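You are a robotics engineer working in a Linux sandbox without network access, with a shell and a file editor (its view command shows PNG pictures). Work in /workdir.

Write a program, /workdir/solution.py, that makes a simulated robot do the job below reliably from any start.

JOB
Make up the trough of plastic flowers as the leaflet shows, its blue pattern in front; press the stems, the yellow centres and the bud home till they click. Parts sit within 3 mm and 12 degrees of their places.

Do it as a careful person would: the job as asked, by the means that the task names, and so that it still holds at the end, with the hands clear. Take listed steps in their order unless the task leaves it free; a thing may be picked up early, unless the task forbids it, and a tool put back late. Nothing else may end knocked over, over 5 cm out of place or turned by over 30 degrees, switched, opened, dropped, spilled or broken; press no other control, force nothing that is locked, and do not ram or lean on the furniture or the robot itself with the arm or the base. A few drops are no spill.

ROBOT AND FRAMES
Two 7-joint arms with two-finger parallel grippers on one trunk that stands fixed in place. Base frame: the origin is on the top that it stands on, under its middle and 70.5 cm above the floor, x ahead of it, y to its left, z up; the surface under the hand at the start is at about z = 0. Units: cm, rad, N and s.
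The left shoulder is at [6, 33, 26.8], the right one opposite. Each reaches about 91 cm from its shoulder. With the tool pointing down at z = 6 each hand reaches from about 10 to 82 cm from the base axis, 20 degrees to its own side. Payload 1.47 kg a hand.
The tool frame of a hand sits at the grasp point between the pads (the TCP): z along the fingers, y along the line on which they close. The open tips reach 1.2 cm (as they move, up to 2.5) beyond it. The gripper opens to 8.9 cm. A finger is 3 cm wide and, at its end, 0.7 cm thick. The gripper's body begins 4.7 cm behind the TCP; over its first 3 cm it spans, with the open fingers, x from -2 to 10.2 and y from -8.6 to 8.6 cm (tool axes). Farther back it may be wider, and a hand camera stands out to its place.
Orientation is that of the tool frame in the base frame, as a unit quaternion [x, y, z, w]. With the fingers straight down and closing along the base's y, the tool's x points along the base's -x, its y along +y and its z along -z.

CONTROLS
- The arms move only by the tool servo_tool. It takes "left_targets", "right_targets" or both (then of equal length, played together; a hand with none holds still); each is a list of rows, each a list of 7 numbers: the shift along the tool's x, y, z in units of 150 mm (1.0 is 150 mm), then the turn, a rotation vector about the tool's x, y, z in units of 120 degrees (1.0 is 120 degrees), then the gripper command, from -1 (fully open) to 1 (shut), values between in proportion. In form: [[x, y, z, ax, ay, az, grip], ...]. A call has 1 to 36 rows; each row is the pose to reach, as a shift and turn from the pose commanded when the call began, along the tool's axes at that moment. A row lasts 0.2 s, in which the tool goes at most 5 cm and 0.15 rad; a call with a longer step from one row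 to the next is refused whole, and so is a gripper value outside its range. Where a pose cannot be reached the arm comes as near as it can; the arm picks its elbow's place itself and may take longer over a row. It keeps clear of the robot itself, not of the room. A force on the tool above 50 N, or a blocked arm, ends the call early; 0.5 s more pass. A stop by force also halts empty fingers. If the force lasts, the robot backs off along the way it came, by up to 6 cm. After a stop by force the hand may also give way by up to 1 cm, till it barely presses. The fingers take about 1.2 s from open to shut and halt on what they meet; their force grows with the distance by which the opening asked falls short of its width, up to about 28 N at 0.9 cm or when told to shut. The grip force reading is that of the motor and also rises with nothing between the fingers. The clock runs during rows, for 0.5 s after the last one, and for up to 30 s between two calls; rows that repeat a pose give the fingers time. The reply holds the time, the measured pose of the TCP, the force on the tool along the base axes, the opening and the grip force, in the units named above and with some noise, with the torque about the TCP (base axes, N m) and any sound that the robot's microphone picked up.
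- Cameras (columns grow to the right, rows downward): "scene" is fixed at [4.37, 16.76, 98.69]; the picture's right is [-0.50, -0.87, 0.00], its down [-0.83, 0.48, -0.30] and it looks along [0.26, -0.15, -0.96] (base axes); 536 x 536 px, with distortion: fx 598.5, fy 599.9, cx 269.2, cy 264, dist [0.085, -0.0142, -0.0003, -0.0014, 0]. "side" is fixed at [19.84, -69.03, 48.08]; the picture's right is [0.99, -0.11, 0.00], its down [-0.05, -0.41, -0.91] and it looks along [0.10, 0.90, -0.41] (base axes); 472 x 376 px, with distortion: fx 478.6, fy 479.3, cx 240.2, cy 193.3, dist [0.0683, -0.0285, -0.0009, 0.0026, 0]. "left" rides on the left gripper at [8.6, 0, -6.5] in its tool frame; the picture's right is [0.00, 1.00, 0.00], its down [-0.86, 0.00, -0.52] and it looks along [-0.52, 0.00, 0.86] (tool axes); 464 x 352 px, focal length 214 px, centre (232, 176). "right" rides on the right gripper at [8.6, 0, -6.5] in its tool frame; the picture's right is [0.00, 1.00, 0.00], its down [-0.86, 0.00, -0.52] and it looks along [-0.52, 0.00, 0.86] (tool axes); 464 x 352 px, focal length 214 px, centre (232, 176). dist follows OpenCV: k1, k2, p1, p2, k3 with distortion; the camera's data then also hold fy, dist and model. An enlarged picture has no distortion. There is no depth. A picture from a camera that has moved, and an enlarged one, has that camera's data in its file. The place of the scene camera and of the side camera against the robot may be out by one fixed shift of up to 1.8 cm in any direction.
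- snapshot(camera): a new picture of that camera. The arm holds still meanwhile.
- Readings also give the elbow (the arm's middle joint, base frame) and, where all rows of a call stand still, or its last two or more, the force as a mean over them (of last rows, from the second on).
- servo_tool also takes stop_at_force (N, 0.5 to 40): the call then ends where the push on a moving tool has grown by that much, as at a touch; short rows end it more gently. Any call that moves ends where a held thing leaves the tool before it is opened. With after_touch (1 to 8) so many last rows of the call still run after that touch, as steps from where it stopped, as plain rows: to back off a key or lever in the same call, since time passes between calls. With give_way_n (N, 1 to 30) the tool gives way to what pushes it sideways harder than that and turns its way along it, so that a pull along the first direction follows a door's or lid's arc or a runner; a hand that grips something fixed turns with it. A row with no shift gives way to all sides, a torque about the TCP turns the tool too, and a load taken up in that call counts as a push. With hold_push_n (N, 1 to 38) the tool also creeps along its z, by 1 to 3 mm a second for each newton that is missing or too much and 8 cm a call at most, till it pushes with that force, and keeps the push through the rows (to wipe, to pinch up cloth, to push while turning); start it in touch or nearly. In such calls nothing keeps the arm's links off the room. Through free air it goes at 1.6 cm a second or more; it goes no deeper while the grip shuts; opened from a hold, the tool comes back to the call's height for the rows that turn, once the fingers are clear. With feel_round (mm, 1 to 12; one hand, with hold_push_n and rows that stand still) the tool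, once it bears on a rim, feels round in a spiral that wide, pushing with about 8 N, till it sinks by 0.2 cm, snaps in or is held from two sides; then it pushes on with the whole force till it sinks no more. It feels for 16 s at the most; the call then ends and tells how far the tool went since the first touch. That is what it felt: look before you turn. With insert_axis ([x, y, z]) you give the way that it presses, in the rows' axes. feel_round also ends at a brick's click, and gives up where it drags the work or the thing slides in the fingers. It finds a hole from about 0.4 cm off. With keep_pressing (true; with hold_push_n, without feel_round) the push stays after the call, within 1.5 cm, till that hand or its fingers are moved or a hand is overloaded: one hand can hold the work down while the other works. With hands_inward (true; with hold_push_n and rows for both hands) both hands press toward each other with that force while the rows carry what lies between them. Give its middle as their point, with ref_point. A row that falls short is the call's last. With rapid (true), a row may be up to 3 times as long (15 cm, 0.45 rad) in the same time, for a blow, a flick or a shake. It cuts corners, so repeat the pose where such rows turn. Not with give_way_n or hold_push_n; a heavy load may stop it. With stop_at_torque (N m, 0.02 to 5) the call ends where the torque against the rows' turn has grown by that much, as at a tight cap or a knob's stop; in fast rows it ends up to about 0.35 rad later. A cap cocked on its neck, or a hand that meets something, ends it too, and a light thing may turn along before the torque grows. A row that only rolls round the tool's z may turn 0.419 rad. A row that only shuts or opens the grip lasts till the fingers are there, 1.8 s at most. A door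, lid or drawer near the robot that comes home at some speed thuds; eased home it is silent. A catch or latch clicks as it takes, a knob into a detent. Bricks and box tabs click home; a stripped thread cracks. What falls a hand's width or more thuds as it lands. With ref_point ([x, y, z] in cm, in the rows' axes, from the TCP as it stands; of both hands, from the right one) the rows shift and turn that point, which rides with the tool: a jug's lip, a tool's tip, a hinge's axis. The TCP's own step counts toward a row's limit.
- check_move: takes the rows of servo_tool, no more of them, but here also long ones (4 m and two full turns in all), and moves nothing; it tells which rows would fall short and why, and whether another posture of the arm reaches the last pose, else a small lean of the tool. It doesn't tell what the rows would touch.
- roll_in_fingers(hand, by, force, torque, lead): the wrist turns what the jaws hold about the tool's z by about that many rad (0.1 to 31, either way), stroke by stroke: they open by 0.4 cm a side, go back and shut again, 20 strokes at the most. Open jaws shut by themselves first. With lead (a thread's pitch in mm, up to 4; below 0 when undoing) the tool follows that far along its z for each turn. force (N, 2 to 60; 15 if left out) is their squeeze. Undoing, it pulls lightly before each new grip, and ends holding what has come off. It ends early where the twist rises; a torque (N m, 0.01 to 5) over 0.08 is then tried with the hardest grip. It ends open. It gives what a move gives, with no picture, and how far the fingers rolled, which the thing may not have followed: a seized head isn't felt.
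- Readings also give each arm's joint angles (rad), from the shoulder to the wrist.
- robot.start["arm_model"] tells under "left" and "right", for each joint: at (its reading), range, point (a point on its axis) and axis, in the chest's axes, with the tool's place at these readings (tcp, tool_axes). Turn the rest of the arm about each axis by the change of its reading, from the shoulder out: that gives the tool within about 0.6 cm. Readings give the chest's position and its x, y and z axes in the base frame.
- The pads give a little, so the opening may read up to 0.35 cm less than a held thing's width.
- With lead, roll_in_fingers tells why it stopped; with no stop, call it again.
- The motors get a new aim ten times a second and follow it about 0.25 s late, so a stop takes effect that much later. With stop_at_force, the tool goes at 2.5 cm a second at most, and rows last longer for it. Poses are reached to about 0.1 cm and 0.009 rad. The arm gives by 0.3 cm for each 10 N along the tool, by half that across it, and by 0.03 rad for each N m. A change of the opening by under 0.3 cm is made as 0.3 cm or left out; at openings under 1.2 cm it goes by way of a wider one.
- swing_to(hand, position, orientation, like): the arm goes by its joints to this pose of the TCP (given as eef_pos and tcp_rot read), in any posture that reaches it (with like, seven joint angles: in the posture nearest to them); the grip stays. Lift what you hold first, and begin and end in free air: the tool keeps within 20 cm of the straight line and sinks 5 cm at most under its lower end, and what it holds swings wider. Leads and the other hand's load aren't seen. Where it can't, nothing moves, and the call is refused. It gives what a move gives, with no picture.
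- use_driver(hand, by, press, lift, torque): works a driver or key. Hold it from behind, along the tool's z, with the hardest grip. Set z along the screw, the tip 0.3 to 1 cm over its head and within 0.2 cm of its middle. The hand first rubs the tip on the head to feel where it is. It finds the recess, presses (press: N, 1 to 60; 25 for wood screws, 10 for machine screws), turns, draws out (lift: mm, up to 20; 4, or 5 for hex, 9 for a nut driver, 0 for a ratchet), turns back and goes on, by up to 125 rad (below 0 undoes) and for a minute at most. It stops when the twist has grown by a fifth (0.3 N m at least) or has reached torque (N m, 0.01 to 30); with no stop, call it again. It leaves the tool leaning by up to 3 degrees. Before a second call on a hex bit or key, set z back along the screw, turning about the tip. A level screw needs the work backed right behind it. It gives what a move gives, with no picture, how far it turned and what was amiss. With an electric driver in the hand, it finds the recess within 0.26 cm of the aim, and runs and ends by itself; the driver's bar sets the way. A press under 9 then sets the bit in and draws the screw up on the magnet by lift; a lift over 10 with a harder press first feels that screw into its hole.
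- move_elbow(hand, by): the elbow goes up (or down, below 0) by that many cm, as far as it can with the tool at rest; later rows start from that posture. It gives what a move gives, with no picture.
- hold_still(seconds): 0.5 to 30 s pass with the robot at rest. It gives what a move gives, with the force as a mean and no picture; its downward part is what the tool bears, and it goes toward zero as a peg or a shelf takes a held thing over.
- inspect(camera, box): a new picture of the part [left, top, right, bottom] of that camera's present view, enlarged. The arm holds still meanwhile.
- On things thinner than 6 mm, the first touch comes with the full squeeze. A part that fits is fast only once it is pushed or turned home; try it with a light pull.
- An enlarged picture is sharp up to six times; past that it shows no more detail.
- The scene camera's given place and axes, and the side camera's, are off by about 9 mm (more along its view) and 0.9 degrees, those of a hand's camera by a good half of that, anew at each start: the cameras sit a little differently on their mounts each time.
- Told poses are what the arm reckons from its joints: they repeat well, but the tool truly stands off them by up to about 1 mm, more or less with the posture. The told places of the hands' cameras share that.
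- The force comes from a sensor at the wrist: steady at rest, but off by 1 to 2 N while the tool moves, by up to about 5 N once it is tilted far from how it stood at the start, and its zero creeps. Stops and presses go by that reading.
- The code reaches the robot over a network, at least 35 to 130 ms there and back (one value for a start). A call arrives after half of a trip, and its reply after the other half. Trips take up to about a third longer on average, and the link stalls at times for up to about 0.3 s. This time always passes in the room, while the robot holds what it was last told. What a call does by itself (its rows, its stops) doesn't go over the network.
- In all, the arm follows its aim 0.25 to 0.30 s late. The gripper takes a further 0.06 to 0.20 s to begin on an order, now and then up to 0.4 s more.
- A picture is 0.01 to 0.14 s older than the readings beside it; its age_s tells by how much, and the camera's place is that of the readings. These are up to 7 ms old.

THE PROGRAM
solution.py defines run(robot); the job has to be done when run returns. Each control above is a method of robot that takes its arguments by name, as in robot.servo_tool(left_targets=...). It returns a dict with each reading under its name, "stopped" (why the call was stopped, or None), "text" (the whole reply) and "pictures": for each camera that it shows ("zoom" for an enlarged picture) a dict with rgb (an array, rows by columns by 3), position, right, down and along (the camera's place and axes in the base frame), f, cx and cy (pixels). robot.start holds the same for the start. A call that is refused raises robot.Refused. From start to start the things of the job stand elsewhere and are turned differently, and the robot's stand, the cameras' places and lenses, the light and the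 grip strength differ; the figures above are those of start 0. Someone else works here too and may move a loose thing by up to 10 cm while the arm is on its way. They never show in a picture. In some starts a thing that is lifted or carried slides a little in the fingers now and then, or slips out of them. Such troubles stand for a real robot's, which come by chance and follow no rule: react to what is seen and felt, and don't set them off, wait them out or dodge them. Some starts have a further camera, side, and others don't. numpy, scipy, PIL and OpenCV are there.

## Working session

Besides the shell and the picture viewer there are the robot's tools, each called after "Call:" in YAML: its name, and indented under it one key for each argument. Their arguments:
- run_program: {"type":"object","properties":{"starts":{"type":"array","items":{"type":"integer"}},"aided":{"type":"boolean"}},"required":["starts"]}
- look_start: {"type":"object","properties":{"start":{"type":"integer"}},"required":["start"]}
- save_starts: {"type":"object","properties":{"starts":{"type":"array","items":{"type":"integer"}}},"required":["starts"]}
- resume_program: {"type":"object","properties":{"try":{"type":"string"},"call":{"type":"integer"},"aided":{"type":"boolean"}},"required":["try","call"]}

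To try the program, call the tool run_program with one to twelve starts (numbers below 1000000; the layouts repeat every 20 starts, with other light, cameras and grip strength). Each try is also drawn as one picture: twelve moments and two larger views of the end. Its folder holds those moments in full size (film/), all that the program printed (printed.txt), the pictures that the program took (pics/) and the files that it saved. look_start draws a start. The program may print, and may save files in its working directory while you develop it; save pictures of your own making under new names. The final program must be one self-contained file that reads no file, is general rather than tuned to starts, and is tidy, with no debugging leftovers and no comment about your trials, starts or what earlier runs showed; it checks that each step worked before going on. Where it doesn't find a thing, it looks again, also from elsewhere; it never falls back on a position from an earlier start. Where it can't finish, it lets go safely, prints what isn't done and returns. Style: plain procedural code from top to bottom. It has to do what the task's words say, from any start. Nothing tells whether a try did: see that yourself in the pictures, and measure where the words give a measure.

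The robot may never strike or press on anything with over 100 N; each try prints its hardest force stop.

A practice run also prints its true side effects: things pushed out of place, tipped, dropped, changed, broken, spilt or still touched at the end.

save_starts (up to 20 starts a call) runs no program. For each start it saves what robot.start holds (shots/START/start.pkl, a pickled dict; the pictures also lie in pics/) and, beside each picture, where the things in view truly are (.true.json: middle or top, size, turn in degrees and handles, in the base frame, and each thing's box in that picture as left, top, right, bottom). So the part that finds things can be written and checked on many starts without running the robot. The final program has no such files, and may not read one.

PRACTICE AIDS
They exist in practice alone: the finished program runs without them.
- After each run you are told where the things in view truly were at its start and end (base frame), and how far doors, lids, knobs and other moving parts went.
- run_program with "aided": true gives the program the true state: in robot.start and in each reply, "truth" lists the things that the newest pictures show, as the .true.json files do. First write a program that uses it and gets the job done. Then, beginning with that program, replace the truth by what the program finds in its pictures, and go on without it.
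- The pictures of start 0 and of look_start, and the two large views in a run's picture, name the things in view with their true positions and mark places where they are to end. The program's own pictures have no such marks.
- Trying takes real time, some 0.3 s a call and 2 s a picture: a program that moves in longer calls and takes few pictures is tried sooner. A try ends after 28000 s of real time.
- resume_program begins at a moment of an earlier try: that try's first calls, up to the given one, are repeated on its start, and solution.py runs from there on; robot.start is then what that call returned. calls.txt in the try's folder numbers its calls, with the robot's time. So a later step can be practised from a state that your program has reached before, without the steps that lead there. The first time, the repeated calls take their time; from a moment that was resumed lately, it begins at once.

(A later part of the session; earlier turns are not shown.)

```bash
cd /workdir; cat src/70_handle.py src/80_job.py; cat dev/t11.py dev/log.py dev/mkx.sh
```

```text
# ---------------------------------------------------------------- close looks

def move_things(things, old, new):
    step = new @ inv(old)
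    for thing in things:
        thing['pose'] = step @ thing['pose']


def vantages(hand, points, colour, ignored):
    """Two shifts of the hand from which its camera sees the points well and from different sides."""
    start, load = tool(hand), ARMS[hand]['load']
    around, middle = surroundings(hand, all_but()), points.mean(0)
    across = unit(start[:3, 1] * [1, 1, 0])
    shifts = np.array([a * across + b * np.cross(across, UP) + c * UP for a, b, c in product(range(-9, 10, 3), range(-12, 13, 4), (0, 3, 7))])
    shifts = shifts[hand_room([shifted(start, by) for by in shifts], carried_balls(hand), around, 1.5) > 1.2]
    things = [thing for thing in all_but(*ignored) if np.linalg.norm(middle_of(thing) - middle) < 28]
    others, twins = points_of(things), points_of([thing for thing in things if thing['colour'] == colour])
    held = np.zeros((0, 3)) if load is None else carry(start @ load['grasp'], SHAPES[load['kind']]['cloud'])
    scores, sights = [], []
    for by in shifts:
        view = view_from(hand, shifted(start, by))
        lens = eye(view)[:3, 3]
        seen = in_sight(view, points, np.vstack([others, held + by, lens + 0.4 * (twins - lens)])) & within(view, pixels(view, points)[0], 25)
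        scores.append(seen.mean() - 0.012 * abs(np.linalg.norm(middle - lens) - 13) - 0.006 * np.linalg.norm(by))
        sights.append(unit(middle - lens))
    pairs = sorted(combinations(np.argsort(scores)[-60:], 2),
                   key=lambda pair: -sum(scores[k] for k in pair) - 1.2 * min(np.linalg.norm(sights[pair[0]] - sights[pair[1]]), 0.55))
    free = cache(lambda k: can_glide(hand, [shifted(start, shifts[k])], around))
    return next(([shifts[k] for k in pair] for pair in pairs if all(map(free, pair))), [np.zeros(3)])


def look_round(hand, points, colour, ignored=(), margin=1.2, watched=None):
    """Enlarged views of the points from two sides; the hand comes back to where it was."""
    start, views = tool(hand), []
    watched = points if watched is None else watched
    for by in vantages(hand, watched[::len(watched) // 60 + 1], colour, ignored):
        if views and not can_glide(hand, [shifted(start, by)], surroundings(hand, all_but())):
            glide(hand, start, pace=2)
        glide(hand, shifted(start, by), pace=2)
        check_grip(hand)
        views.append(look(hand, points, margin))
    glide(hand, start, pace=2)
    return views


def examine(hand, thing):
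    """Measure a part closely where it was last seen, and make sure that it is still there."""
    kind, colour, form = thing['kind'], thing['colour'], SHAPES[thing['kind']]
    points = points_of([thing])[:-1]
    points = points[points[:, 2] > ground(points) - 0.1]
    views, others = without(look_round(hand, points, colour, [thing]), colour, thing)
    if 'hole' in thing or kind in RODS and tilt(thing['pose']) < 20:
        pose, share = fit(form, colour, thing['pose'], views, others, doubt=(0.3, 0.3, 0.2, 2, 2, 15), reaches=(0.5, 0.3, 0.2, 0.12, 0.08))
    else:
        pose, share = settled(kind, colour, thing['pose'], views, others)
        if share < 0.85 or kind == 'centre':
            pose, share = max((pose, share), identify([kind], colour, middle_of(thing), views, others)[1:], key=lambda result: result[1])
    note('examine', thing, pose, share, views)
    if share < 0.6:
        forget(thing)
        raise Trouble(f'the {colour} {kind} is not where it was')
    thing['pose'] = pose


def measure_holes(hand, hole):
    """Bring the trough's pose up to date from the rings round its empty holes, above all this one."""
    trough = the_trough()
    guess, empty = trough['pose'], [k for k in range(len(HOLES)) if not seated(k)]
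    ring = level_grid(carry(guess, HOLES[hole])[:2], (1.1, 1.1), 0.55, guess[2, 3] + SOIL + 0.4).reshape(-1, 3)
    views = look_round(hand, carry(guess, HOLES[empty]), None, margin=2.8, watched=ring)
    seen = [(view, k, spot) for view in views for k, spot in ring_spots(view, guess) if k in empty]
    if hole not in [k for _, k, _ in seen]:
        raise Trouble('the hole in the trough was not found')

    def misses(x):
        pose = nudged(guess, np.r_[x[:3], 0, 0, x[3]])
        gaps = [(pixels(view, carry(pose, HOLES[k]))[0] - spot) / view['f'] * (1500 if k == hole else 400) for view, k, spot in seen]
        return np.r_[np.ravel(gaps), x / [2, 2, 0.1, 0.02]]

    solved = least_squares(misses, np.zeros(4), loss='soft_l1')
    note('holes', trough, nudged(guess, np.r_[solved.x[:3], 0, 0, solved.x[3]]), abs(solved.fun).max(), views)
    move_things([trough, *seated()], guess, nudged(guess, np.r_[solved.x[:3], 0, 0, solved.x[3]]))


def measure_pin(hand, hole):
    """Bring the pose of this hole's stem, and of what is on it, up to date from the pin at its top."""
    stem = seated(hole)[0]
    form = SHAPES[stem['kind']]
    top = frame(form['height'] * UP)
    pin = carry(stem['pose'] @ top, np.linspace(0, -2, 12)[:, None] * UP)
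    views, others = without(look_round(hand, pin, 'green', [stem], margin=2.2), 'green', stem)
    pose, share = fit(form, 'green', stem['pose'], views, others, doubt=(0.3, 0.3, 0.15, 0.2, 0.2, 0.01), pivot=top,
                      reaches=(0.5, 0.3, 0.2, 0.12, 0.08))
    note('pin', stem, pose, share, views)
    if share < 0.4:
        raise Trouble('the top of the stem was not found')
    move_things(seated(hole), stem['pose'] @ top, frame((pose @ top)[:3, 3], stem['pose'][:3, :3]))


def measure_grasp(hand):
    """See how the part sits in the fingers now. The grip squashes a leaf a little; any part may have slid down or swivelled."""
    check_grip(hand)
    load = ARMS[hand]['load']
    kind, colour, taken = load['kind'], load['colour'], load['taken']
    rod, down = kind in RODS, -tool(hand)[2, :3] * [1, 0, 1]
    squash = np.clip(opening(hand) / load['width'], 0.7, 1) if kind == 'leaf' else 1
    form = dict(SHAPES[kind], points=carry(inv(taken) @ frame(axes=np.diag([1, squash, 1])) @ taken, SHAPES[kind]['points']))
    pivot = inv(taken) @ frame(carry(taken, GRIPS[kind][0] * UP)) @ turned('y', np.degrees(np.arctan2(down[0], down[2])))

    def seen(guesses, doubt):
        view = look(hand, np.vstack([carry(tool(hand) @ guess, form['points']) for guess in guesses]))
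        views = [in_tool(blind_to(view, [thing for thing in all_but() if thing['colour'] == colour]))]
        results = [(*fit(form, colour, guess, views, doubt=doubt, pivot=pivot), views) for guess in guesses]
        return max(results, key=lambda result: result[1])

    grasp, share, views = seen([taken], (0.03, 0.03 if kind in CLICKING else 0.1, 0.1, 0.5, 3, 3 if rod else 8))
    note('grasp', dict(load, pose=load['grasp']), grasp, share, views, form)
    if share < (0.93 if rod else 0.7):
        slides = product(np.arange(0, 6, 0.7), [0]) if rod else product((0, 0.5, 1.0, 1.6), (0, -20, 20, -45, 45))
        pose, found, views = seen([taken @ pivot @ frame(drop * UP) @ turned('y', swivel) @ inv(pivot) for drop, swivel in slides],
                                        (0.1, 0.03 if rod else 0.1, 0.3, 0.5, 4 if rod else 15, 8))
        if found > max(share + (0.06 if rod else 0.15), 0.55):
            note('grasp', dict(load, pose=load['grasp']), pose, found, views, form)
            grasp, share, load['taken'] = pose, found, pose
    if share < 0.25:
        raise Trouble(f'the {colour} {kind} is not in the fingers as it should be')
    load['grasp'] = grasp if share > 0.5 else taken


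# ---------------------------------------------------------------- picking up and putting in place

def rise_clear(hand):
    """Go straight up till the hand and what it holds are in the clear."""
    rises = np.arange(0, 21.)
    room = hand_room([shifted(tool(hand), rise * UP) for rise in rises], carried_balls(hand), surroundings(hand, all_but()), IN_THE_CLEAR)
    rise = rises[room.argmax()]
    if rise:
        slide(hand, min(rise, 2) * UP, pace=0.5, stop_at_force=15)
    if rise > 2:
        slide(hand, (rise - 2) * UP, pace=1.0)


def hover(hand, poses, gap=None):
    """Go to the first of the poses that lead to a stance. A stance that the robot then declines is barred from later plans."""
    reached = go_to(hand, poses, gap)
    if not reached:
        NOW['barred'].add(roughly(hand, poses[-1]))
    return reached


def pick_up(plan, goal):
    """Take a part as planned, or as a close look at it shows to be better; returns the plan that was followed."""
    thing, near = plan['thing'], None
    for _ in range(6):
        hand, hold, (pose, *way) = plan['hand'], plan['hold'], plan['way']
        if (hand == near and apart(tool(hand), way[-1])[1] < 35 and can_glide(hand, way[-1:], surroundings(hand, all_but()), 0.6)
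                and in_reach(hand, [*way[::-1], pose])):
            break
        near = hand if hover(hand, [*way[::-1], pose], hold['open']) else None
        if near:
            examine(hand, thing)
        plan = choose_plan(thing, goal, near)
        if not plan:
            raise Trouble(f"there is no hold for the {thing['colour']} {thing['kind']}")
    else:
        raise Trouble(f"no hold for the {thing['kind']} could be settled on")
    ARMS[hand]['gap'] = hold['open']
    glide(hand, way[-1], pace=2, rest=2)
    for stop, pace in [(stop, 0.5) for stop in way[:-1]] + [(shifted(pose, UP), 0.5), (pose, 0.2)]:
        if glide(hand, stop, pace=pace, stop_at_force=5)['stopped'] and apart(tool(hand), pose)[0] > 0.25:
            forget(thing)
            raise Trouble(f"the fingers met something on their way to the {thing['kind']}")
    if apart(tool(hand), pose)[0] > 0.4:
        NOW['barred'].add(roughly(hand, pose))
        raise Trouble(f"the {hand} hand fell short of the {thing['kind']}")
    set_gap(hand, 0 if thing['kind'] in CLICKING else hold['width'] - 0.55)
    if not gripping(hand) and ARMS[hand]['gap']:
        set_gap(hand, ARMS[hand]['gap'] - 0.35)
    grasp = centred(thing['kind'], inv(tool(hand)) @ thing['pose'])[0]
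    note('grip', hand, plan, thing)
    thing.update(grasp=grasp, taken=grasp, handy=False, width=hold['width'], open=hold['open'])
    ARMS[hand]['load'] = thing
    for stop in way:
        glide(hand, stop, pace=0.5, stop_at_force=15)
    measure_grasp(hand)
    rise_clear(hand)
    return plan


def carry_over(hand, options):
    """Bring what the hand holds to hang over the best of these stances, and return that stance."""
    load, around = ARMS[hand]['load'], surroundings(hand, all_but())
    for _ in range(4):
        way = best_stance(hand, load, options, around, {})[1]
        if not way:
            break
        poses = [shifted(way[0], rise * UP) for rise in np.arange(0, way[1][2, 3] - way[0][2, 3] + 4.1)]
        if hover(hand, [poses[hand_room(poses, carried_balls(hand), around, IN_THE_CLEAR).argmax()], *way[::-1]]):
            return way[0]
    raise Trouble(f"the {load['kind']} cannot be brought to its place in this hold")


def let_go(hand):
    """Open as far as there is room for, up to the opening that went round the part."""
    load, around = ARMS[hand]['load'], surroundings(hand, all_but())
    gaps = np.linspace(load['open'], load['width'] + LET_GO, 4)
    load['pose'] = tool(hand) @ load['grasp']
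    set_gap(hand, next((gap for gap in gaps if hand_room([tool(hand)], hand_balls(gap), around)[0] > 0.2), gaps[-1]))
    ARMS[hand]['load'] = None


def put_down(hand):
    """Put what the hand holds on a free spot, upright if the hold allows."""
    load = ARMS[hand]['load']
    kind = load['kind']
    pose = carry_over(hand, resting_stances(load, free_spots(load), surroundings(hand, all_but())))
    glide(hand, shifted(pose, UP), pace=0.5, stop_at_force=4)
    glide(hand, shifted(pose, -0.1 * UP), pace=0.1, stop_at_force=2.5)
    let_go(hand)
    if tilt(load['pose']) < (45 if kind in CLICKING else 100):
        load['pose'] = resting(kind, frame(load['pose'][:3, 3]) @ turned('z', heading(load['pose'])))
    note('down', hand, load)
    rise_clear(hand)


def thread(hand, final, entry, well_on):
    """Lower the held part over its pin or into its hole, which it meets at the height entry above the final pose.

    Where it catches, it is lifted a little and tried again slightly aside; below well_on it finds its own way.
    """
    along = unit(np.cross(final[:3, 1], UP))
    height = entry + 0.5
    for a, b in ((0, 0), (1, 0), (-1, 0), (0, 1), (0, -1), (2, 0), (-2, 0)):
        aim = shifted(final, (0.14 if height > entry else 0.07) * (a * along + b * np.cross(along, UP)))
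        glide(hand, shifted(aim, height * UP), pace=0.5, stop_at_force=5, rest=2)
        for depth, pace in ((max(height - 1.3, -0.1), 0.1), (-0.1, 0.25)):
            if tool(hand)[2, 3] - final[2, 3] > depth + 0.1 and glide(hand, shifted(aim, depth * UP), pace=pace, stop_at_force=3)['stopped']:
                break
        left = tool(hand)[2, 3] - final[2, 3]
        note('thread', hand, (a, b), left, entry, aim)
        if left < 0.35 or max(left, height - 0.5) < well_on:
            return
        height = left + 0.5
        slide(hand, 0.5 * UP)
    raise Trouble('the part does not go on')


def push_home(hand, limit, clicks):
    """Push straight down in short steps, against the arm's sideways give, till there is a click."""
    start, before, steps = tool(hand), force(hand)[2], 0
    while NOW['clicks'] == clicks and force(hand)[2] - before < limit and start[2, 3] - tool(hand)[2, 3] < 1.0 and steps < 16:
        slide(hand, (start - tool(hand))[:3, 3] * [0.8, 0.8, 0] - 0.28 * UP)
        steps += 1
    note('push', hand, start, before, steps, NOW['clicks'] > clicks)
    end = tool(hand)[2, 3]
    for _ in range(3):
        if force(hand)[2] - before > 4:
            slide(hand, (start - tool(hand))[:3, 3] * [1, 1, 0] + 0.055 * (force(hand)[2] - before) * UP)
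    return NOW['clicks'] > clicks


def press(thing):
    """Press a stem, a centre or the bud home with the shut finger tips."""
    head = frame(-SHAPES['centre']['height'] * UP)
    top = frame(carry(thing['pose'], SHAPES[thing['kind']]['height'] * UP)) @ head
    hold = dict(kind='centre', grasp=frame(tip_reach(0) * UP) @ inv(downward(0)) @ head, width=0.3, open=0.3)
    plans = []
    for hand in HANDS:
        around = surroundings(hand, all_but(thing), parked=True)
        cost, way = best_stance(hand, hold, taking_stances(hold, top, around), around, {})
        plans.append((cost + 4 * is_parked(hand), hand, way))
    _, hand, way = min(plans, key=lambda plan: plan[0])
    if not way:
        raise Trouble(f"no hand can get on top of the {thing['kind']}")
    pose = way[0]
    if not hover(hand, [shifted(pose, 3 * UP), pose], 0):
        raise Trouble(f"the {hand} hand cannot get on top of the {thing['kind']}")
    clicks = NOW['clicks']
    glide(hand, shifted(pose, 0.7 * UP), pace=0.5, stop_at_force=3)
    glide(hand, shifted(pose, -1.0 * UP), pace=0.15, stop_at_force=3)
    thing['clicked'] = push_home(hand, 38, clicks)
    slide(hand, 4 * UP, pace=1.0)


# ---------------------------------------------------------------- the job

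def holding_hand():
    return next((hand for hand in HANDS if ARMS[hand]['load'] is not None), None)


def put_on(hand, hole):
    """Put what the hand holds in its seat and let go."""
    load = ARMS[hand]['load']
    kind, drop = load['kind'], GRIPS[load['kind']][4] + 0.3
    carry_over(hand, seating_stances(load, seat(kind, hole)[0], surroundings(hand, all_but()), drop))
    (measure_holes if kind in RODS else measure_pin)(hand, hole)
    measure_grasp(hand)
    goal, entry = seat(kind, hole)
    options = [(cost + apart(pose, tool(hand))[1] / 3, pose) for cost, pose in seating_stances(load, goal, surroundings(hand, all_but()), drop)
               if apart(pose, tool(hand))[1] < 25]
    if not options:
        raise Trouble(f'the {kind} has turned in the fingers')
    final = min(options, key=lambda option: option[0])[1]
    raised = (final @ load['grasp'])[2, 3] - goal[2, 3]
    glide(hand, shifted(final, max(tool(hand)[2, 3] - final[2, 3], entry - raised + 1.2) * UP), pace=1.0)
    clicks = NOW['clicks']
    thread(hand, final, entry - raised, entry - raised - (PIN + 0.9 if kind == 'leaf' else 1.0))
    if kind in CLICKING and raised < 0.1:
        push_home(hand, 21, clicks)
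    let_go(hand)
    load.update(hole=hole, pose=goal, clicked=NOW['clicks'] > clicks)
    rise_clear(hand)


def fetch(kind, colour, hole):
    """Get such a part into a hold that suits its seat; returns the hand. A part that lies high is in the way, and goes first."""
    goal = seat(kind, hole)[0]
    parts = [thing for thing in loose_parts() if (thing['kind'], thing['colour']) == (kind, colour)]
    for _ in range(5):
        plans = [plan for plan in (choose_plan(thing, goal) for thing in parts) if plan]
        if not plans:
            raise Trouble(f'no {colour} {kind} is in sight and within reach')
        plan = pick_up(min(plans, key=lambda plan: plan['cost'] - 4 * middle_of(plan['thing'])[2]), goal)
        if plan['direct']:
            return plan['hand']
        put_down(plan['hand'])
        parts = [plan['thing']]
    raise Trouble(f'the {colour} {kind} could not be got into a hold that suits its place')


def bring_out(thing):
    """Move a part to a free spot while that can be done, if the flowers would put it out of reach."""
    turn = max(k for k, line in enumerate(LEAFLET) if line[0] == thing['kind'])
    gone = [kind for kind, _, _ in LEAFLET[:turn] if kind != thing['kind']]
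    for _ in range(2):
        then = [other for other in all_but(thing) if 'hole' in other or other['kind'] not in gone] + still_to_come(LEAFLET[:turn])
        thing['handy'] = thing.get('handy') or bool(choose_plan(thing, None, others=then))
        plan = None if thing['handy'] else choose_plan(thing, None)
        if not plan:
            return
        hand = pick_up(plan, None)['hand']
        put_down(hand)
        examine(hand, thing)


def fit_part(kind, colour, hole):
    """Do one line of the leaflet, or what is left of it, and see that the part sits as it should."""
    if not in_place(kind, hole):
        put_on(holding_hand() or fetch(kind, colour, hole), hole)
    thing = in_place(kind, hole)
    if kind in CLICKING and not thing['clicked']:
        press(thing)
    hand = min(HANDS, key=is_parked)
    if kind not in ('small', 'bud'):
        examine(hand, thing)
    else:
        note('examine', thing, thing['pose'], 0, look_round(hand, points_of([thing])[:-1], None, [thing]))
    note('seat', thing, seat(kind, hole)[0])
    if kind in CLICKING and not thing['clicked']:
        raise Trouble(f'the {kind} has not clicked home')


def take_stock():
    """Look over the whole bench anew: drop what is no longer where it was, and search for what is missing."""
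    views = []
    for hand in HANDS[::-1]:
        places = go_to_lookouts(hand)
        if ARMS[hand]['load'] is None:
            set_gap(hand, WIDEST)
        for x, y in places:
            glide(hand, lookout(hand, x, y))
            views.append(look(hand, half_of_bench(hand, x), 0))
    note('trough', *(lambda pose, score: (pose[:3, 3], heading(pose), score))(*find_trough(views, points_of(seated()))), the_trough()['pose'][:3, 3])
    for thing in loose_parts():
        blind, others = without(views, thing['colour'], thing)
        share = fit(SHAPES[thing['kind']], thing['colour'], thing['pose'], blind, others, doubt=(0.1, 0.1, 0.1, 3, 3, 3), reaches=(0.3, 0.2))[1]
        if share < 0.35:
            note('gone', thing['kind'], thing['colour'], share)
            forget(thing)
    known = len(THINGS)
    find_rods(views)
    find_parts(views)
    note('found', [(thing['kind'], thing['colour'], middle_of(thing), round(tilt(thing['pose']))) for thing in THINGS[known:]], missing())


def recover(line, failures):
    """Get clear after a setback. A part that is wanted stays in the hand for a second try."""
    for hand in HANDS:
        if ARMS[hand]['load'] is not None and not gripping(hand):
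            forget(ARMS[hand]['load'])
            ARMS[hand]['load'] = None
        rise_clear(hand)
        load = ARMS[hand]['load']
        if load is not None and load['kind'] not in RODS and (failures % 2 == 0 or (load['kind'], load['colour']) != line[:2]):
            put_down(hand)
    if missing() or failures > 1:
        take_stock()


def do_line(line):
    """Try a line of the leaflet till it is done, or has failed too often; returns which."""
    for failures in range(7):
        NOW['whim'] = 2. * max(failures - 1, 0)
        try:
            if failures:
                recover(line, failures)
            if failures < 3 and not holding_hand():
                for thing in loose_parts():
                    if thing['kind'] not in RODS + line[:1]:
                        bring_out(thing)
            fit_part(*line)
            return True
        except Trouble as trouble:
            note('TROUBLE', trouble)
            print(f'{line[1]} {line[0]}: {trouble}')
    return False
import traceback,copy
def run(robot):
    NOW.update(robot=robot, read=robot.start, settled=True, clicks=0, whim=0., barred=set(), chance=np.random.default_rng(0))
    try:
        get_ready();NOW['first']=copy.deepcopy(THINGS);say('missing',missing())
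        for line in LEAFLET:
            if not do_line(line): break
        for h in HANDS: park(h)
        say('END swings',NOW.get('swings'))
    except Exception: say(traceback.format_exc()[-600:]);print(traceback.format_exc()[-200:])
    finally: finish()

import pickle,time
LOG=[];_order=order
def order(control,**a):
    try: r=_order(control,**a)
    except Trouble as e:
        say('REFUSED',str(e)[:330],*([joints_now(a['hand']),np.array(a['like'])] if 'like' in a else []));raise
    extra=[l for l in r.get('text','').split('\n') if l and not l.startswith(('left_','right_','chest','time','left joints','right joints','heard','picture','zoom'))]
    if control=='swing_to' and (r['stopped'] or abs(joints_now(a['hand'])-a['like']).max()>0.25): say('SWING',r['stopped'],joints_now(a['hand']),np.array(a['like']))
    extra=[l for l in extra if 'hardest' not in l and 'so far' not in l]
    if control=='check_move' and 'short' in r['text']: say('CHECK',r['text'][:200],tool(list(a)[0][:-8])[:3,3])
    if control=='swing_to': NOW['swings']=NOW.get('swings',0)+1
    if control=='servo_tool' and extra and not (r['stopped'] and 'force' in r['stopped'] and 'stop_at_force' in a): say('TEXT',r['stopped'],str(extra)[:260])
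    if any(l.startswith('heard') for l in r.get('text','').split('\n')): say([l for l in r['text'].split('\n') if l.startswith('heard')])
    if control in('snapshot','inspect'):
        d=dict(list(r['pictures'].values())[0] if control=='snapshot' else r['pictures']['zoom']);d['tag']=NOW.get('tag','');d['hand']=a['camera']
        d['read']={k:v for k,v in NOW['read'].items() if k not in('pictures','text','truth','arm_model')}
        d['jpg']=cv2.imencode('.jpg',d.pop('rgb'),[1,97,cv2.IMWRITE_JPEG_SAMPLING_FACTOR,cv2.IMWRITE_JPEG_SAMPLING_FACTOR_444])[1];LOG.append(d)
    return r
def dump(): pickle.dump(LOG,open('log.pkl','wb'))
def attempt(f,*a,**k):
    try: f(*a,**k);return True
    except Trouble as e: print('FAIL',str(e)[:200])
def brief(tag,hand):
    r=NOW['read'];extra=[l for l in r['text'].split('\n') if l and not l.startswith(('left_','right_','chest','time','left joints','right joints','stopped in'))]
    print(tag,round(r['time'],1),np.array(r[hand+'_eef_pos']),'F',np.array(r[hand+'_contact_force']),'gap',round(r[hand+'_finger_gap'],2),r[hand+'_grasp_force'],(r['stopped'] or '')[:40],extra or '')
def watch(hand,P,dist,yaw,lean,up=-8.):
    R=downward(yaw,lean);a=np.radians(31.2+up);pose=shifted(R,np.array(P)-carry(R,[8.6,0,-6.5]+dist*np.array([-np.sin(a),0,np.cos(a)])))
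    if hand_room([pose],carried_balls(hand),surroundings(hand,all_but()))[0]<1: raise Trouble('no room')
    go_to(hand,[pose])
np.set_printoptions(suppress=True,linewidth=200,precision=2)
NOTES=open('notes.txt','w') if __import__('os').getcwd()!='/workdir' else None
VIEWS=[]
def say(*a): print(f"{NOW['read']['time']:.0f}",*a,file=NOTES,flush=True)
def _lean(P): return round(np.degrees(np.arctan2(P[2,0],-P[2,2])))
def _yaw(P): return round(np.degrees(np.arctan2(P[0,1],-P[1,1])))%360
def _shot(tag,views,form,pose,old):
    ims=[]
    for v in views:
        im=np.ascontiguousarray(np.clip(v['smooth'][:,:,::-1],0,255).astype(np.uint8))
        if 'blind' in v: im[::3,::3][v['blind'][::3,::3]>0]=(255,0,0)
        for u in pixels(v,carry(pose,outline(v,form,pose,160)[0]))[0]: cv2.circle(im,tuple(np.round(u*8).astype(int).tolist()),6,(255,255,255),-1,cv2.LINE_AA,3)
        cv2.putText(im,f"{NOW['read']['time']:.0f} {tag}",(3,14),0,0.5,(0,255,255),1);ims.append(im)
    for k,im in enumerate(ims): cv2.imwrite(f"n_{NOW['read']['time']:06.1f}_{tag.split()[0]}_{k}.jpg",im)
    VIEWS.append(dict(tag=tag,time=NOW['read']['time'],n=len(LOG),pose=pose,old=old,things=[{k:v for k,v in t.items()} for t in THINGS],load={h:ARMS[h]['load'] and dict(ARMS[h]['load']) for h in HANDS}))
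def note(what,*a):
    if what in('examine','pin','holes','grasp'):
        t,pose,share,views=a[:4];tag=f"{what}-{t['kind']} s{share:.2f}"
        if pose is None: say(tag);return
        m=SHAPES[t['kind']]['middle'] if what!='pin' else SHAPES[t['kind']]['height']*UP
        if what=='grasp': m=0*m
        d=carry(pose,m)-carry(t['pose'],m);r=np.degrees(Rotation.from_matrix(pose[:3,:3]@t['pose'][:3,:3].T).as_rotvec())
        say(tag,carry(pose,m),'d',d,'r',r.round(0),f"T{tilt(pose):.0f}" if what=='examine' else f"gap {opening(views[0]['hand'])}" if what=='grasp' else '');_shot(tag,views,a[4] if len(a)>4 else SHAPES[t['kind']],pose,t['pose'])
    elif what=='grip':
        h,p,t=a;say('GRIP',t['kind'],t['colour'],h,f"c{p['cost']:.0f} lean {_lean(tool(h))} yaw {_yaw(tool(h))} w{p['hold']['width']:.2f} gap {opening(h)} F{NOW['read'][h+'_grasp_force']}",force(h),'off',(tool(h)-p['way'][0])[:3,3],'seat' if p['direct'] else 'stage')
    elif what=='thread':
        h,o,left,entry,aim=a;say('thread',o,f'left {left:.2f} entry {entry:.2f} lean {_lean(aim)} yaw {_yaw(aim)}','off',(tool(h)-aim)[:2,3],force(h))
    elif what=='push':
        h,s,b,n,c=a;say('push',n,c,force(h),(tool(h)-s)[:3,3])
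    elif what=='down':
        h,t=a;say('down',t['pose'][:3,3],f'lean {_lean(tool(h))} yaw {_yaw(tool(h))}',force(h))
    elif what=='seat':
        t,g=a;o=inv(g)@t['pose'];say('SEAT',t['kind'],t['hole'],o[:3,3],f"T{tilt(o):.0f} spin {wrapped(heading(o),SHAPES[t['kind']]['period']):.0f}",t.get('clicked'))
    else: say(what,*a)
def finish():
    LOG.append(dict(tag='end',arms={h:(ARMS[h]['mount'],ARMS[h].get('cast')) for h in HANDS},bench=NOW.get('bench'),views=VIEWS,things=THINGS,first=NOW.get('first')));dump()
#!/bin/bash
cd /workdir; cat src/*.py dev/log.py dev/$1.py > solution.py; python -m py_compile solution.py
```

```bash
cd /workdir; cat dev/mock.py; cat dev/lib.py; cat dev/ed.py; cat dev/ov.py; ls runs; ls dev
```

```text
"""Kinematic stand-in with a flat-colour renderer, for dry runs: mock.py start [seed]"""
import sys,pickle,runpy,numpy as np,os,glob,json,cv2,time
from scipy.spatial.transform import Rotation as Rot
os.chdir('/workdir')
G=runpy.run_path(os.environ.get('SOL','solution.py'))['run'].__globals__
for k in 'frame turned shifted inv carry unit tilt heading SHAPES LENS postures tip_reach pads brick lathe HOLES hand_balls apart PIN wrapped'.split(): globals()[k]=G[k]
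N=int(sys.argv[1]);rng=np.random.default_rng(int(sys.argv[2]) if len(sys.argv)>2 else N)
st=pickle.load(open(f'shots/{N}/start.pkl','rb'))
T={}
for f in glob.glob(f'shots/{N}/pics/*.true.json'):
    for t in json.load(open(f))['things']: T[(t['name'],tuple(t['centre']))]=t
T=list(T.values());c=[t for t in T if t['name']=='long green stem'][0]['centre'];B=frame([c[0]-13.5,c[1]+2.5,0])
RGB=dict(green=(70,135,60),red=(190,45,45),pink=(215,100,160),orange=(225,120,40),yellow=(225,195,50),white=(215,215,210),wood=(175,152,112),dark=(40,42,40),black=(20,20,20),line=(130,125,105),ring=(78,76,68),table=(48,56,52))
def ground(P):
    q=carry(inv(B),P);return np.where((abs(q[...,0]-3)<14.5)&(abs(q[...,1])<27),.8,0)
def rest(kind,pose):
    P=carry(pose,SHAPES[kind]['cloud']);return shifted(pose,[0,0,(ground(P)-P[:,2]).max()])
W=[]
def add(kind,colour,pose): W.append(dict(kind=kind,colour=colour,pose=pose));return W[-1]
add('rack','wood',B@frame([13.5,0,.8]))
for k,y in(('medium',7.5),('short',2.5),('long',-2.5),('bud',-7.5)): add(k,'green',B@frame([13.5,y,.8]))
for t in T:
    n=t['name'];kind=[k for k in('trough','leaf','calyx','large','small','centre','stem') if k in n][0]
    if kind=='stem': continue
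    col=[k for k in('red','pink','orange','yellow','white') if k in n] or ['green']
    s=-1 if t['centre'][0]<B[0,3] else 1
    R=turned('y',s*t['tilt'])@turned('z',t['yaw']) if kind!='centre' else turned('z',t['yaw'])@turned('y',90)
    if kind=='leaf' and t['tilt']: R=turned('z',t['yaw'])@turned('x',t['tilt'])
    w=add(kind,col[0],rest(kind,frame(t['centre'])@R@frame(-SHAPES[kind]['middle'])))
    if kind=='trough': TR=w
EXTRA=pickle.load(open('dev/extra.pkl','rb')).get(N,[]) if os.path.exists('dev/extra.pkl') else []
for P in EXTRA: add('centre','yellow',P)
while sum(w['kind']=='centre' for w in W)<3:
    p=np.r_[B[:2,3]+rng.uniform([-16,-15],[-7,18]),1]
    pts=np.vstack([carry(w['pose'],SHAPES[w['kind']]['cloud']) for w in W])
    if np.linalg.norm(pts[:,:2]-p[:2],axis=1).min()>2 and np.hypot(p[0]-6,p[1]-33)>10 and p[0]>11 and abs(p[0]-B[0,3]+11.5)>1.2: add('centre','yellow',rest('centre',frame(p)@turned('z',rng.uniform(0,360))@turned('y',90)@frame([0,0,-1])))
def tris(pieces,size=9):
    t=np.vstack([p[f] for p,f in pieces]);out=[]
    while len(t):
        l=np.linalg.norm(t-np.roll(t,1,1),axis=2);k=l.argmax(1);ar=np.linalg.norm(np.cross(t[:,1]-t[:,0],t[:,2]-t[:,0]),axis=1);big=(l.max(1)>size)
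        out.append(t[~big&(ar>1e-5)]);t=t[big&(ar>1e-3)];k=k[big&(ar>1e-3)];i=np.arange(len(t));a,b,c=t[i,k],t[i,k-1],t[i,k-2];m=(a+b)/2
        t=np.r_[np.stack([a,m,c],1),np.stack([m,b,c],1)]
    return np.vstack(out)
MESH={k:[(tris(v['pieces'],2.5),None,0)] for k,v in SHAPES.items() if k not in('trough','board')}
MESH['rack']=[(tris(brick(2,9.5,0,3),2),None,-1)]
tt=tris(SHAPES['trough']['pieces'],2);soil=abs(tt[:,:,2]-6.2).max(1)<.01
MESH['trough']=[(tt[~soil],None,-.5),(tt[soil],'wood',-1.2)]+[(tris(lathe([(a,0),(b,0)]))+h,c,.2) for h in HOLES for a,b,c in((.01,.52,'black'),(.52,.62,'line'),(.62,.8,'ring'))]
MESH['bud'].append((tris(lathe([(0.8, 15.93), (0.98, 16.64), (0.81, 17.62), (0.19, 18.54), (0.01, 18.54)])),'white',0))
MOUNT={h:frame(rng.normal(0,.35,3),Rot.from_rotvec(rng.normal(0,.005,3)).as_matrix()) for h in('left','right')}
class Mock:
    Refused=type('Refused',(Exception,),{})
    def __init__(s):
        s.start=st;s.r={k:v for k,v in st.items() if k not in('pictures','arm_model')};s.held={'left':None,'right':None};s.pics=0;s.calls=0
        s.P={h:frame(st[h+'_eef_pos'],Rot.from_quat(st[h+'_tcp_rot']).as_matrix()) for h in s.held};s.cmd=dict(s.P);s.gap={h:8.87 for h in s.held};s.F={h:0 for h in s.held};s.warned=set()
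    def reply(s,stopped=None,text=''):
        s.calls+=1;r=dict(s.r,stopped=stopped,text=text)
        for h,P in s.P.items():
            r[h+'_eef_pos']=list(P[:3,3].round(2));r[h+'_tcp_rot']=list(Rot.from_matrix(P[:3,:3]).as_quat().round(3));r[h+'_finger_gap']=s.gap[h];r[h+'_contact_force']=[0,0,s.F[h]];r[h+'_grasp_force']=20. if s.held[h] else 0.1
        return r
    def warn(s,t):
        if t[:30] not in s.warned: s.warned.add(t[:30]);print('   MOCK',round(s.r['time']),t)
    def put(s,h,P,like,swing=0):
        Q=postures(h,P,960) if swing else G['led'](h,like,[P])
        if not swing and (G['spare'](Q,G['ARMS'][h]['range']).min()<0 or apart(G['tool_at'](h,Q[0]),P)[0]>.1): s.warn(f'LIMIT {h} {P[:3,3]} {Q[0].round(2)}')
        if not len(Q): s.warn(f'UNREACHABLE {h} {P[:3,3]}');return
        q=Q[np.argmin(((Q-like)**2).sum(1))];s.r[h+'_joint angles']=list(q);s.P[h]=P
        if abs(q-like).max()>.7: s.warn(f'JUMP {h} {P[:3,3]}')
        if s.held[h]: s.held[h]['pose']=P@s.held[h]['g']
    def swing_to(s,hand,position,orientation,like=None):
        s.cmd[hand]=frame(position,Rot.from_quat(orientation).as_matrix());s.put(hand,s.cmd[hand],np.array(like),1);s.r['time']+=3;return s.reply()
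    def slip(s,hand):
        w=s.held[hand]
        if w and rng.random()<float(os.environ.get('SLIP',0)):
            s.held[hand]=None;s.gap[hand]=.1;R=[turned('z',0),turned('x',180)][rng.random()<float(os.environ.get('FLIP',0))] if w['kind'] in('leaf','calyx','large','small') else turned('y',90)
            while 1:
                w['pose']=rest(w['kind'],frame(np.r_[B[:2,3]+rng.uniform([-14,-22],[14,22]),1])@turned('z',rng.uniform(0,360))@R@frame(-SHAPES[w['kind']]['middle']))
                if G['cKDTree'](s.pts(w)[:,:2]).query(carry(w['pose'],SHAPES[w['kind']]['cloud'])[:,:2])[0].min()>.3: break
            print('   MOCK slip',w['kind'],w['pose'][:3,3],round(tilt(w['pose'])))
    def pts(s,*but): return np.vstack([carry(w['pose'],SHAPES[w['kind']]['cloud']) for w in W if not any(w is b for b in but)])
    def floor(s,w,pose):
        """height of the origin at which w comes to rest straight below, and what it sits on"""
        k=w['kind'];o=pose[:3,3]
        if tilt(pose)<8:
            if k in('short','medium','long','bud'):
                for hole in carry(TR['pose'],HOLES):
                    if np.linalg.norm(hole[:2]-o[:2])<.2: return hole[2]-2.5+(0 if w.get('snapped') else .14),'hole'
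            for u in W:
                if u['kind'] in('short','medium','long') and u is not w and tilt(u['pose'])<8 and k!='trough':
                    d=np.linalg.norm(u['pose'][:2,3]-o[:2]);top=u['pose'][2,3]+SHAPES[u['kind']]['height']
                    if d<.14 or (d<.4 and o[2]<top-.3):
                        if k=='leaf': return u['pose'][2,3]+4.06,u
                        return top-PIN+dict(calyx=0,large=1.16,small=1.76,centre=2.36 if w.get('snapped') else 2.5)[k],u
                    if d<.9 and o[2]>top-.3: return top,'pin top'
        return rest(k,pose)[2,3],None
    def depth(s,h,P):
        w=s.held[h]
        if w: pose=P@w['g'];return s.floor(w,pose)[0]-pose[2,3],w
        if s.gap[h]<.3:
            tip=carry(P,[0,0,tip_reach(0)])
            for u in W:
                if u['kind'] in('short','medium','long','bud','centre') and tilt(u['pose'])<8 and np.linalg.norm(u['pose'][:2,3]-tip[:2])<.8 and 0<u['pose'][2,3]+SHAPES[u['kind']]['height']-tip[2]<4 and not(u['kind']!='centre' and any(v['kind']=='centre' and np.linalg.norm(v['pose'][:2,3]-tip[:2])<.8 for v in W)): return u['pose'][2,3]+SHAPES[u['kind']]['height']-tip[2],u
        return -1,None
    def servo_tool(s,left_targets=None,right_targets=None,stop_at_force=None,**kw):
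        stopped=None;text=''
        for h,rows in(('left',left_targets),('right',right_targets)):
            if rows is None: continue
            assert 1<=len(rows)<=36
            P0=s.cmd[h];last=np.zeros(7);F0=s.F[h]
            for row in map(np.array,rows):
                assert np.linalg.norm((row-last)[:3])*15<=5.001 and np.linalg.norm((row-last)[3:6])*2.0944<=0.15 and abs(row[6])<=1,((row-last)*[15,15,15,2.09,2.09,2.09,1],row,len(rows));last=row
                P=s.cmd[h]=P0@frame(row[:3]*15,Rot.from_rotvec(row[3:6]*2.0944).as_matrix());s.r['time']+=.2
                d,w=s.depth(h,P)
                if d*13>float(os.environ.get('SNAP',20)) and not w.get('snapped') and s.floor(w,w['pose'])[1] is not None and w['kind'] in('short','medium','long','bud','centre'):
                    w['snapped']=True;text='heard: snap'
                    if not s.held[h]: w['pose']=shifted(w['pose'],[0,0,-.14])
                    d,w=s.depth(h,P)
                s.F[h]=max(d,0)*13;s.put(h,shifted(P,[0,0,max(d,0)]),np.array(s.r[h+'_joint angles']))
                if stop_at_force and s.F[h]-F0>stop_at_force: stopped='the force';break
            want=min((1-row[6])*4.45,8.87);w=s.held[h]
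            if w and want>s.gap[h]+.05:
                s.held[h]=None;z,on=s.floor(w,w['pose']);fall=w['pose'][2,3]-z;w['pose']=shifted(w['pose'],[0,0,-fall]);s.F[h]=0;s.cmd[h]=s.P[h]
                if on is None and (tilt(w['pose'])<100 and w['kind'] in('leaf','calyx','large','small') or tilt(w['pose'])<36): w['pose']=rest(w['kind'],frame(w['pose'][:3,3])@turned('z',heading(w['pose'])))
                if fall>3.2 or on=='pin top': s.warn(f"DROP {w['kind']} {fall:.1f} {on if not isinstance(on,dict) else ''}")
                w=None
            if not w:
                for u in W:
                    q=carry(inv(s.P[h])@u['pose'],SHAPES[u['kind']]['cloud']);tip=tip_reach(want)
                    q=q[(abs(q[:,0])<1.45)&(q[:,2]<tip-.1)&(q[:,2]>tip-4)&(abs(q[:,1])<s.gap[h]/2+.1)]
                    if len(q)>3 and np.ptp(q[:,1])>want and want<s.gap[h]:
                        u['g']=shifted(inv(s.P[h])@u['pose'],[0,-(q[:,1].max()+q[:,1].min())/2,0]);s.held[h]=u;u['pose']=s.P[h]@u['g'];want=np.ptp(q[:,1]);break
                s.gap[h]=want
            b=hand_balls(s.gap[h]);p=carry(s.P[h],b[:,:3]);room=min((G['cKDTree'](s.pts(s.held[h])).query(p)[0]-b[:,3]).min(),(p[:,2]-b[:,3]-ground(p)).min())
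            if room<-.08 and s.gap[h]>.3: s.warn(f'TOUCH {h} {s.P[h][:3,3]} {room:.2f}')
            s.r['time']+=.5
            if len(rows)>12 and not stop_at_force: s.slip(h)
        return s.reply(stopped,text)
    def check_move(s,**k): return dict(text='every row is in reach')
    def hold_still(s,seconds): s.r['time']+=seconds;return s.reply()
    def render(s,h,box):
        s.pics+=1;k=min(464/(box[2]-box[0]),352/(box[3]-box[1]));size=(round((box[2]-box[0])*k),round((box[3]-box[1])*k));f=213.5*k;c=(np.array([232,176])-box[:2])*k
        told=s.P[h]@LENS;E=inv(told@MOUNT[h]);im=np.full((size[1]*2,size[0]*2,3),RGB['table'],np.uint8)
        def paint(items):
            t=np.vstack([i[0] for i in items]);col=np.vstack([np.tile(RGB[i[1]],(len(i[0]),1)) for i in items]);bias=np.concatenate([np.full(len(i[0]),i[2]) for i in items])
            n=unit(np.cross(t[:,1]-t[:,0],t[:,2]-t[:,0]));col=col*(.65+.35*abs(n[:,2:]));q=carry(E,t);ok=q[:,:,2].min(1)>1;q,col,bias=q[ok],col[ok],bias[ok]
            u=(q[:,:,:2]/q[:,:,2:]*f+c)*2-.5;ok=(u.max(1)>0).all(1)&(u.min(1)<np.array(size)*2).all(1);d=np.linalg.norm(q.mean(1),axis=1)-bias
            u=np.round(np.clip(u,-1e5,1e5)*16).astype(np.int32)
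            for i in np.flatnonzero(ok)[np.argsort(-d[ok])]: cv2.fillConvexPoly(im,u[i],col[i].tolist(),shift=4)
        paint([(carry(B,BT),'wood',0)])
        paint([(carry(w['pose'],t),c_ or w['colour'],b) for w in W for t,c_,b in MESH[w['kind']]]+[(carry(s.P[h],tris(pads(s.gap[h])['pieces'],1.5)),'dark',0)])
        im=cv2.GaussianBlur(cv2.resize(im,size,interpolation=cv2.INTER_AREA).astype(np.float32),(0,0),.6)+rng.normal(0,2,(*size[::-1],3))
        im=np.clip(im,0,255).astype(np.uint8)
        if os.environ.get('PICS'): cv2.imwrite(f'/tmp/mock_{s.pics:03d}.png',im[:,:,::-1])
        return dict(rgb=im,position=told[:3,3],right=told[:3,0],down=told[:3,1],along=told[:3,2],f=f,cx=c[0],cy=c[1])
    def inspect(s,camera,box):
        assert 0<=box[0]<box[2]<=464 and 0<=box[1]<box[3]<=352,box
        return dict(pictures=dict(zoom=s.render(camera,box)))
    def snapshot(s,camera): return dict(pictures={camera:s.render(camera,[0,0,464,352]) if camera in s.P else st['pictures'][camera]})
BT=tris(SHAPES['board']['pieces'],8)
for h in MOUNT: print('   MOCK mount',h,LENS[:3,:3]@MOUNT[h][:3,3],np.degrees(Rot.from_matrix(MOUNT[h][:3,:3]).as_rotvec()))
os.makedirs(f'/tmp/mock{N}',exist_ok=True);os.chdir(f'/tmp/mock{N}');os.system('rm -f n_*');G['NOTES']=open('notes.txt','w');m=Mock();t=time.time();G['run'](m)
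bad=0
for w in W:
    if w['kind'] in('rack','trough'): continue
    z,on=m.floor(w,w['pose']);rel=inv(TR['pose'])@w['pose'];spin=wrapped(heading(rel)-60*(w['kind']=='leaf'),SHAPES[w['kind']]['period'])
    if on is None or abs(z-w['pose'][2,3])>.05 or abs(spin)>8 or (SHAPES[w['kind']]['period']==15 and not w.get('snapped')): bad+=1;print('   MOCK not home',w['kind'],w['colour'],rel[:3,3],round(spin))
print(f'MOCK start {N}: {bad} bad, robot time {m.r["time"]:.0f}, pics {m.pics}, calls {m.calls}, cpu {time.time()-t:.0f}, trough {TR["pose"][:3,3]} {heading(TR["pose"]):.0f}')
import sys,os,pickle,json,time
os.chdir('/workdir')
def load_src(*names):
    for n in names: exec(compile(open(f'src/{n}.py').read(),n,'exec'),globals())
import glob
load_src(*[os.path.basename(f)[:-3] for f in sorted(glob.glob('src/*.py'))])
np.set_printoptions(suppress=True,linewidth=200,precision=3)
CAL={'left':([-0.137,0.599,-0.192],[-0.289,0.195,-0.317]),'right':([-0.548,0.447,0.88],[-0.203,-0.086,-0.054])}
def setup(n=0):
    st=pickle.load(open(f'shots/{n}/start.pkl','rb'));NOW['read']=st;read_arms(st)
    for h in HANDS:
        ARMS[h]['cast']=colour_cast(st['pictures'][h]['rgb'])
        if n==0: ARMS[h]['mount']=frame(LENS[:3,:3].T@CAL[h][0],Rotation.from_rotvec(np.radians(CAL[h][1])).as_matrix())
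    return st
def V(d):
    if 'rgb' not in d: d['rgb']=cv2.imdecode(d['jpg'],1)
    NOW['read']=d['read'];return as_view(d,d['hand'])
def draw(view,form,pose,colour=None,others=(),k=1.0,gam=0.8,text=''):
    im=(255*(np.clip(view['smooth'][:,:,::-1],0,255)/255)**gam).astype(np.uint8);im=cv2.resize(im,None,fx=k,fy=k,interpolation=cv2.INTER_CUBIC)
    pts=carry(pose,outline(view,form,pose,600)[0])
    if len(pts):
        fr=in_sight(view,pts,others)
        for u,f in zip(pixels(view,pts)[0],fr): cv2.circle(im,tuple(np.round(((u+.5)*k-.5)*8).astype(int).tolist()),4,(255,255,255) if f else (255,0,0),-1,cv2.LINE_AA,3)
    cv2.putText(im,text,(3,14),0,0.5,(0,255,255),1)
    return im
def sheet(ims,cols,out='dev/v.png'):
    H=max(i.shape[0] for i in ims);W=max(i.shape[1] for i in ims)
    ims=[np.pad(i,((0,H-i.shape[0]),(0,W-i.shape[1]),(0,0))) for i in ims]
    while len(ims)%cols: ims.append(ims[0]*0)
    cv2.imwrite(out,np.vstack([np.hstack(ims[j:j+cols]) for j in range(0,len(ims),cols)]))
def ps(p): return f"{p[:3,3]} tilt {tilt(p):.1f} hd {heading(p):.1f}"
def truth(n):
    d={}
    for f in glob.glob(f'shots/{n}/pics/*.true.json'):
        for t in json.load(open(f))['things']: d[(t['name'],tuple(t['centre']))]=t
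    return list(d.values())
def true_bench(n):
    t=[t for t in truth(n) if t['name']=='long green stem'][0]['centre'];return np.array([t[0]-13.5,t[1]+2.5])
def setup(n=0):
    st=pickle.load(open(f'shots/{n}/start.pkl','rb'));NOW['read']=st;read_arms(st);NOW['bench']=frame([*true_bench(n),0])
    for h in HANDS:
        ARMS[h]['cast']=colour_cast(st['pictures'][h]['rgb']);ARMS[h]['view']=as_view(st['pictures'][h],h)
        if n==0: ARMS[h]['mount']=frame(LENS[:3,:3].T@MIX[h][0],Rotation.from_rotvec(np.radians(MIX[h][1])).as_matrix())
    return st
MIX={'left':([-0.094,0.567,-0.048],[-0.402,0.253,-0.485]),'right':([-0.517,0.302,0.951],[-0.248,0.145,0.015])}
def survey_log(n):
    setup(n%20);L=pickle.load(open(sorted(glob.glob(f'runs/01[789]_start{n}/log.pkl'))[-1],'rb'))
    for h in HANDS: ARMS[h]['mount'],ARMS[h]['cast']=L[-1][h]
    vs=[V(d) for d in L[:-1]];NOW['unknown']=[]
    return vs,[vs[k] for k in(1,4,6,8,12,15,17,19)]
DEBUG=1
def replay(run):
    """log of a run: returns (pictures, end); call at(entry) to restore the things"""
    d=run if '/' in str(run) else os.path.dirname(sorted(glob.glob(f'runs/*_start{run}/log.pkl'))[-1])
    n=int(d.split('start')[-1]);setup(n%20);L=pickle.load(open(d+'/log.pkl','rb'));E=L[-1]
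    for h in HANDS: ARMS[h]['mount'],ARMS[h]['cast']=E['arms'][h]
    NOW.update(bench=E['bench'],unknown=[],clicks=0,whim=0.,chance=np.random.default_rng(0))
    for hand, place in zip(HANDS, ([22, 52, 55], [28, -38, 42])): ARMS[hand]['park'] = best_postures(hand, [shifted(downward(150), place)], surroundings0(hand))[0][0]
    return L[:-1],E
def surroundings0(hand):
    import copy
    return surroundings(hand,[])
def at(L,e,count):
    THINGS[:]=[dict(t) for t in e['things']]
    for h in HANDS:
        ARMS[h]['load']=None
        if e['load'][h]: ARMS[h]['load']=next(t for t in THINGS if t['kind']==e['load'][h]['kind'] and np.allclose(t['pose'],e['load'][h]['pose']))
    return [V(d) for d in L[e['n']-count:e['n']]]
def note(*a): pass
def sub(p,*pairs):
    p='/workdir/'+p;s=open(p).read()
    for a,b in zip(pairs[::2],pairs[1::2]):
        assert s.count(a)==1,(p,a,s.count(a));s=s.replace(a,b)
    open(p,'w').write(s)
def cut(p,a,b,new):
    p='/workdir/'+p;s=open(p).read();i=s.index(a);j=s.index(b,i+1) if b else len(s);open(p,'w').write(s[:i]+new+s[j:])
import sys,glob,cv2,numpy as np,re
# ov.py folder t0 t1 [cols] [scale] [regex]
d=sys.argv[1];d=d if '/' in d else sorted(glob.glob(f'/workdir/runs/*_start{d}'))[-1]
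t0,t1=float(sys.argv[2]),float(sys.argv[3]);cols=int(sys.argv[4]) if len(sys.argv)>4 else 3;sc=float(sys.argv[5]) if len(sys.argv)>5 else 1;rx=sys.argv[6] if len(sys.argv)>6 else ''
ims=[cv2.resize(cv2.imread(f),None,fx=sc,fy=sc,interpolation=cv2.INTER_AREA if sc<1 else cv2.INTER_CUBIC) for f in sorted(glob.glob(d+'/n_*.jpg')) if t0<=float(f.split('/n_')[1][:6])<=t1 and re.search(rx,f.split('/')[-1])]
H=max(i.shape[0] for i in ims);W=max(i.shape[1] for i in ims)
ims=[np.pad(i,((0,H-i.shape[0]),(0,W-i.shape[1]),(0,0))) for i in ims]
while len(ims)%cols: ims.append(ims[0]*0)
cv2.imwrite('/workdir/dev/v.png',np.vstack([np.hstack(ims[j:j+cols]) for j in range(0,len(ims),cols)]))
002_start1
003_start0
004_start0
005_start0
006_start15
007_start0
008_start0
009_start0
010_start0
011_start0
012_start0
013_start0
014_start0
015_start0
016_start0
017_start21
017_start22
017_start24
017_start34
017_start35
017_start38
018_start20
018_start22
019_start20
019_start22
020_start20
020_start22
020_start23
020_start25
021_start23
022_start20
022_start23
022_start25
022_start26
023_start20
023_start23
023_start25
023_start26
024_start20
025_start20
026_start20
026_start21
027_start15
a.png
b.png
ba.py
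base.py
c0.py
cal0.npy
calyx.npy
det.py
dry.py
dryplan.py
ed.py
hull.py
kin0.py
kin1.py
large.npy
leaf.npy
lib.py
log.py
m0.png
m1.png
mk.py
mkx.sh
ml.py
mock.py
mont.py
ov.py
pfit.py
plan0.py
q.py
r1.py
r2.py
r3.py
r4.py
r4b.py
r5.py
r6.py
r7.py
r8.py
r9.py
rect.py
shapefit.py
shapes0.py
small.npy
t1.py
t10.py
t11.py
t12.py
t13.py
t13x.py
t14.py
t15.py
t2.py
t3.py
t4.py
t5.py
t6.py
t7.py
t8.py
t9.py
tr.py
v.png
v2.png
v_calyx.png
v_leaf.png
v_small.png
w.png
w2.py
w3.py
w4.py
why.py
x.py
```

```bash
cd /workdir; export OMP_NUM_THREADS=1 OPENBLAS_NUM_THREADS=1; bash dev/mkx.sh t11; PICS=1 timeout 200 python dev/mock.py 8 2>&1 | tail -20; cat /tmp/mock8/notes.txt | head -20; python - <<'E'
import cv2,numpy as np,glob
fs=sorted(glob.glob('/tmp/mock_0*.png'))[:26]
ims=[cv2.resize(cv2.imread(fs[k]),(464,352)) for k in (0,1,4,7,10,13,14,17,20,23)]
ims+= [ims[0]*0]*2
cv2.imwrite('/workdir/dev/v.png',np.vstack([np.hstack(ims[j:j+4]) for j in range(0,12,4)]))
E
```

```text
   MOCK not home medium green [-7.5 13.5  0. ] 0
   MOCK not home short green [-2.5 13.5  0. ] 0
   MOCK not home long green [ 2.5 13.5  0. ] 0
   MOCK not home bud green [ 7.5 13.5  0. ] 0
   MOCK not home leaf green [-22.3  -3.5   0. ] 39
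   MOCK not home calyx green [ -4.4 -12.8  -0.8] 19
   MOCK not home large red [22.8 -6.   0. ] 0
   MOCK not home small red [12.1 -9.3  0. ] -31
   MOCK not home leaf green [-22.5   3.    0. ] -60
   MOCK not home calyx green [-4.2  8.5  0. ] 25
   MOCK not home large pink [22.8  3.   0. ] 0
   MOCK not home small pink [15.2  5.   0. ] 0
   MOCK not home leaf green [-22.5  12.    0. ] -60
   MOCK not home calyx green [-12.4  15.1   0. ] 17
   MOCK not home large orange [22.8 12.   0. ] 0
   MOCK not home small orange [15.2 14.   0. ] 0
   MOCK not home centre yellow [ 6.29 -6.51  0.8 ] 5
   MOCK not home centre yellow [-16.67 -12.64   0.01] -5
   MOCK not home centre yellow [-13.07  -8.13   0.8 ] 6
MOCK start 8: 19 bad, robot time 90, pics 26, calls 44, cpu 15, trough [30.5 13.   0.8] -90
90 Traceback (most recent call last):
  File "solution.py", line 2067, in run
    get_ready();NOW['first']=copy.deepcopy(THINGS);say('missing',missing())
    ~~~~~~~~~^^
  File "solution.py", line 1147, in get_ready
    place_rack()
    ~~~~~~~~~~^^
  File "solution.py", line 1322, in place_rack
    raise Trouble('the stems were not all found in their rack')
<run_path>.Trouble: the stems were not all found in their rack
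```

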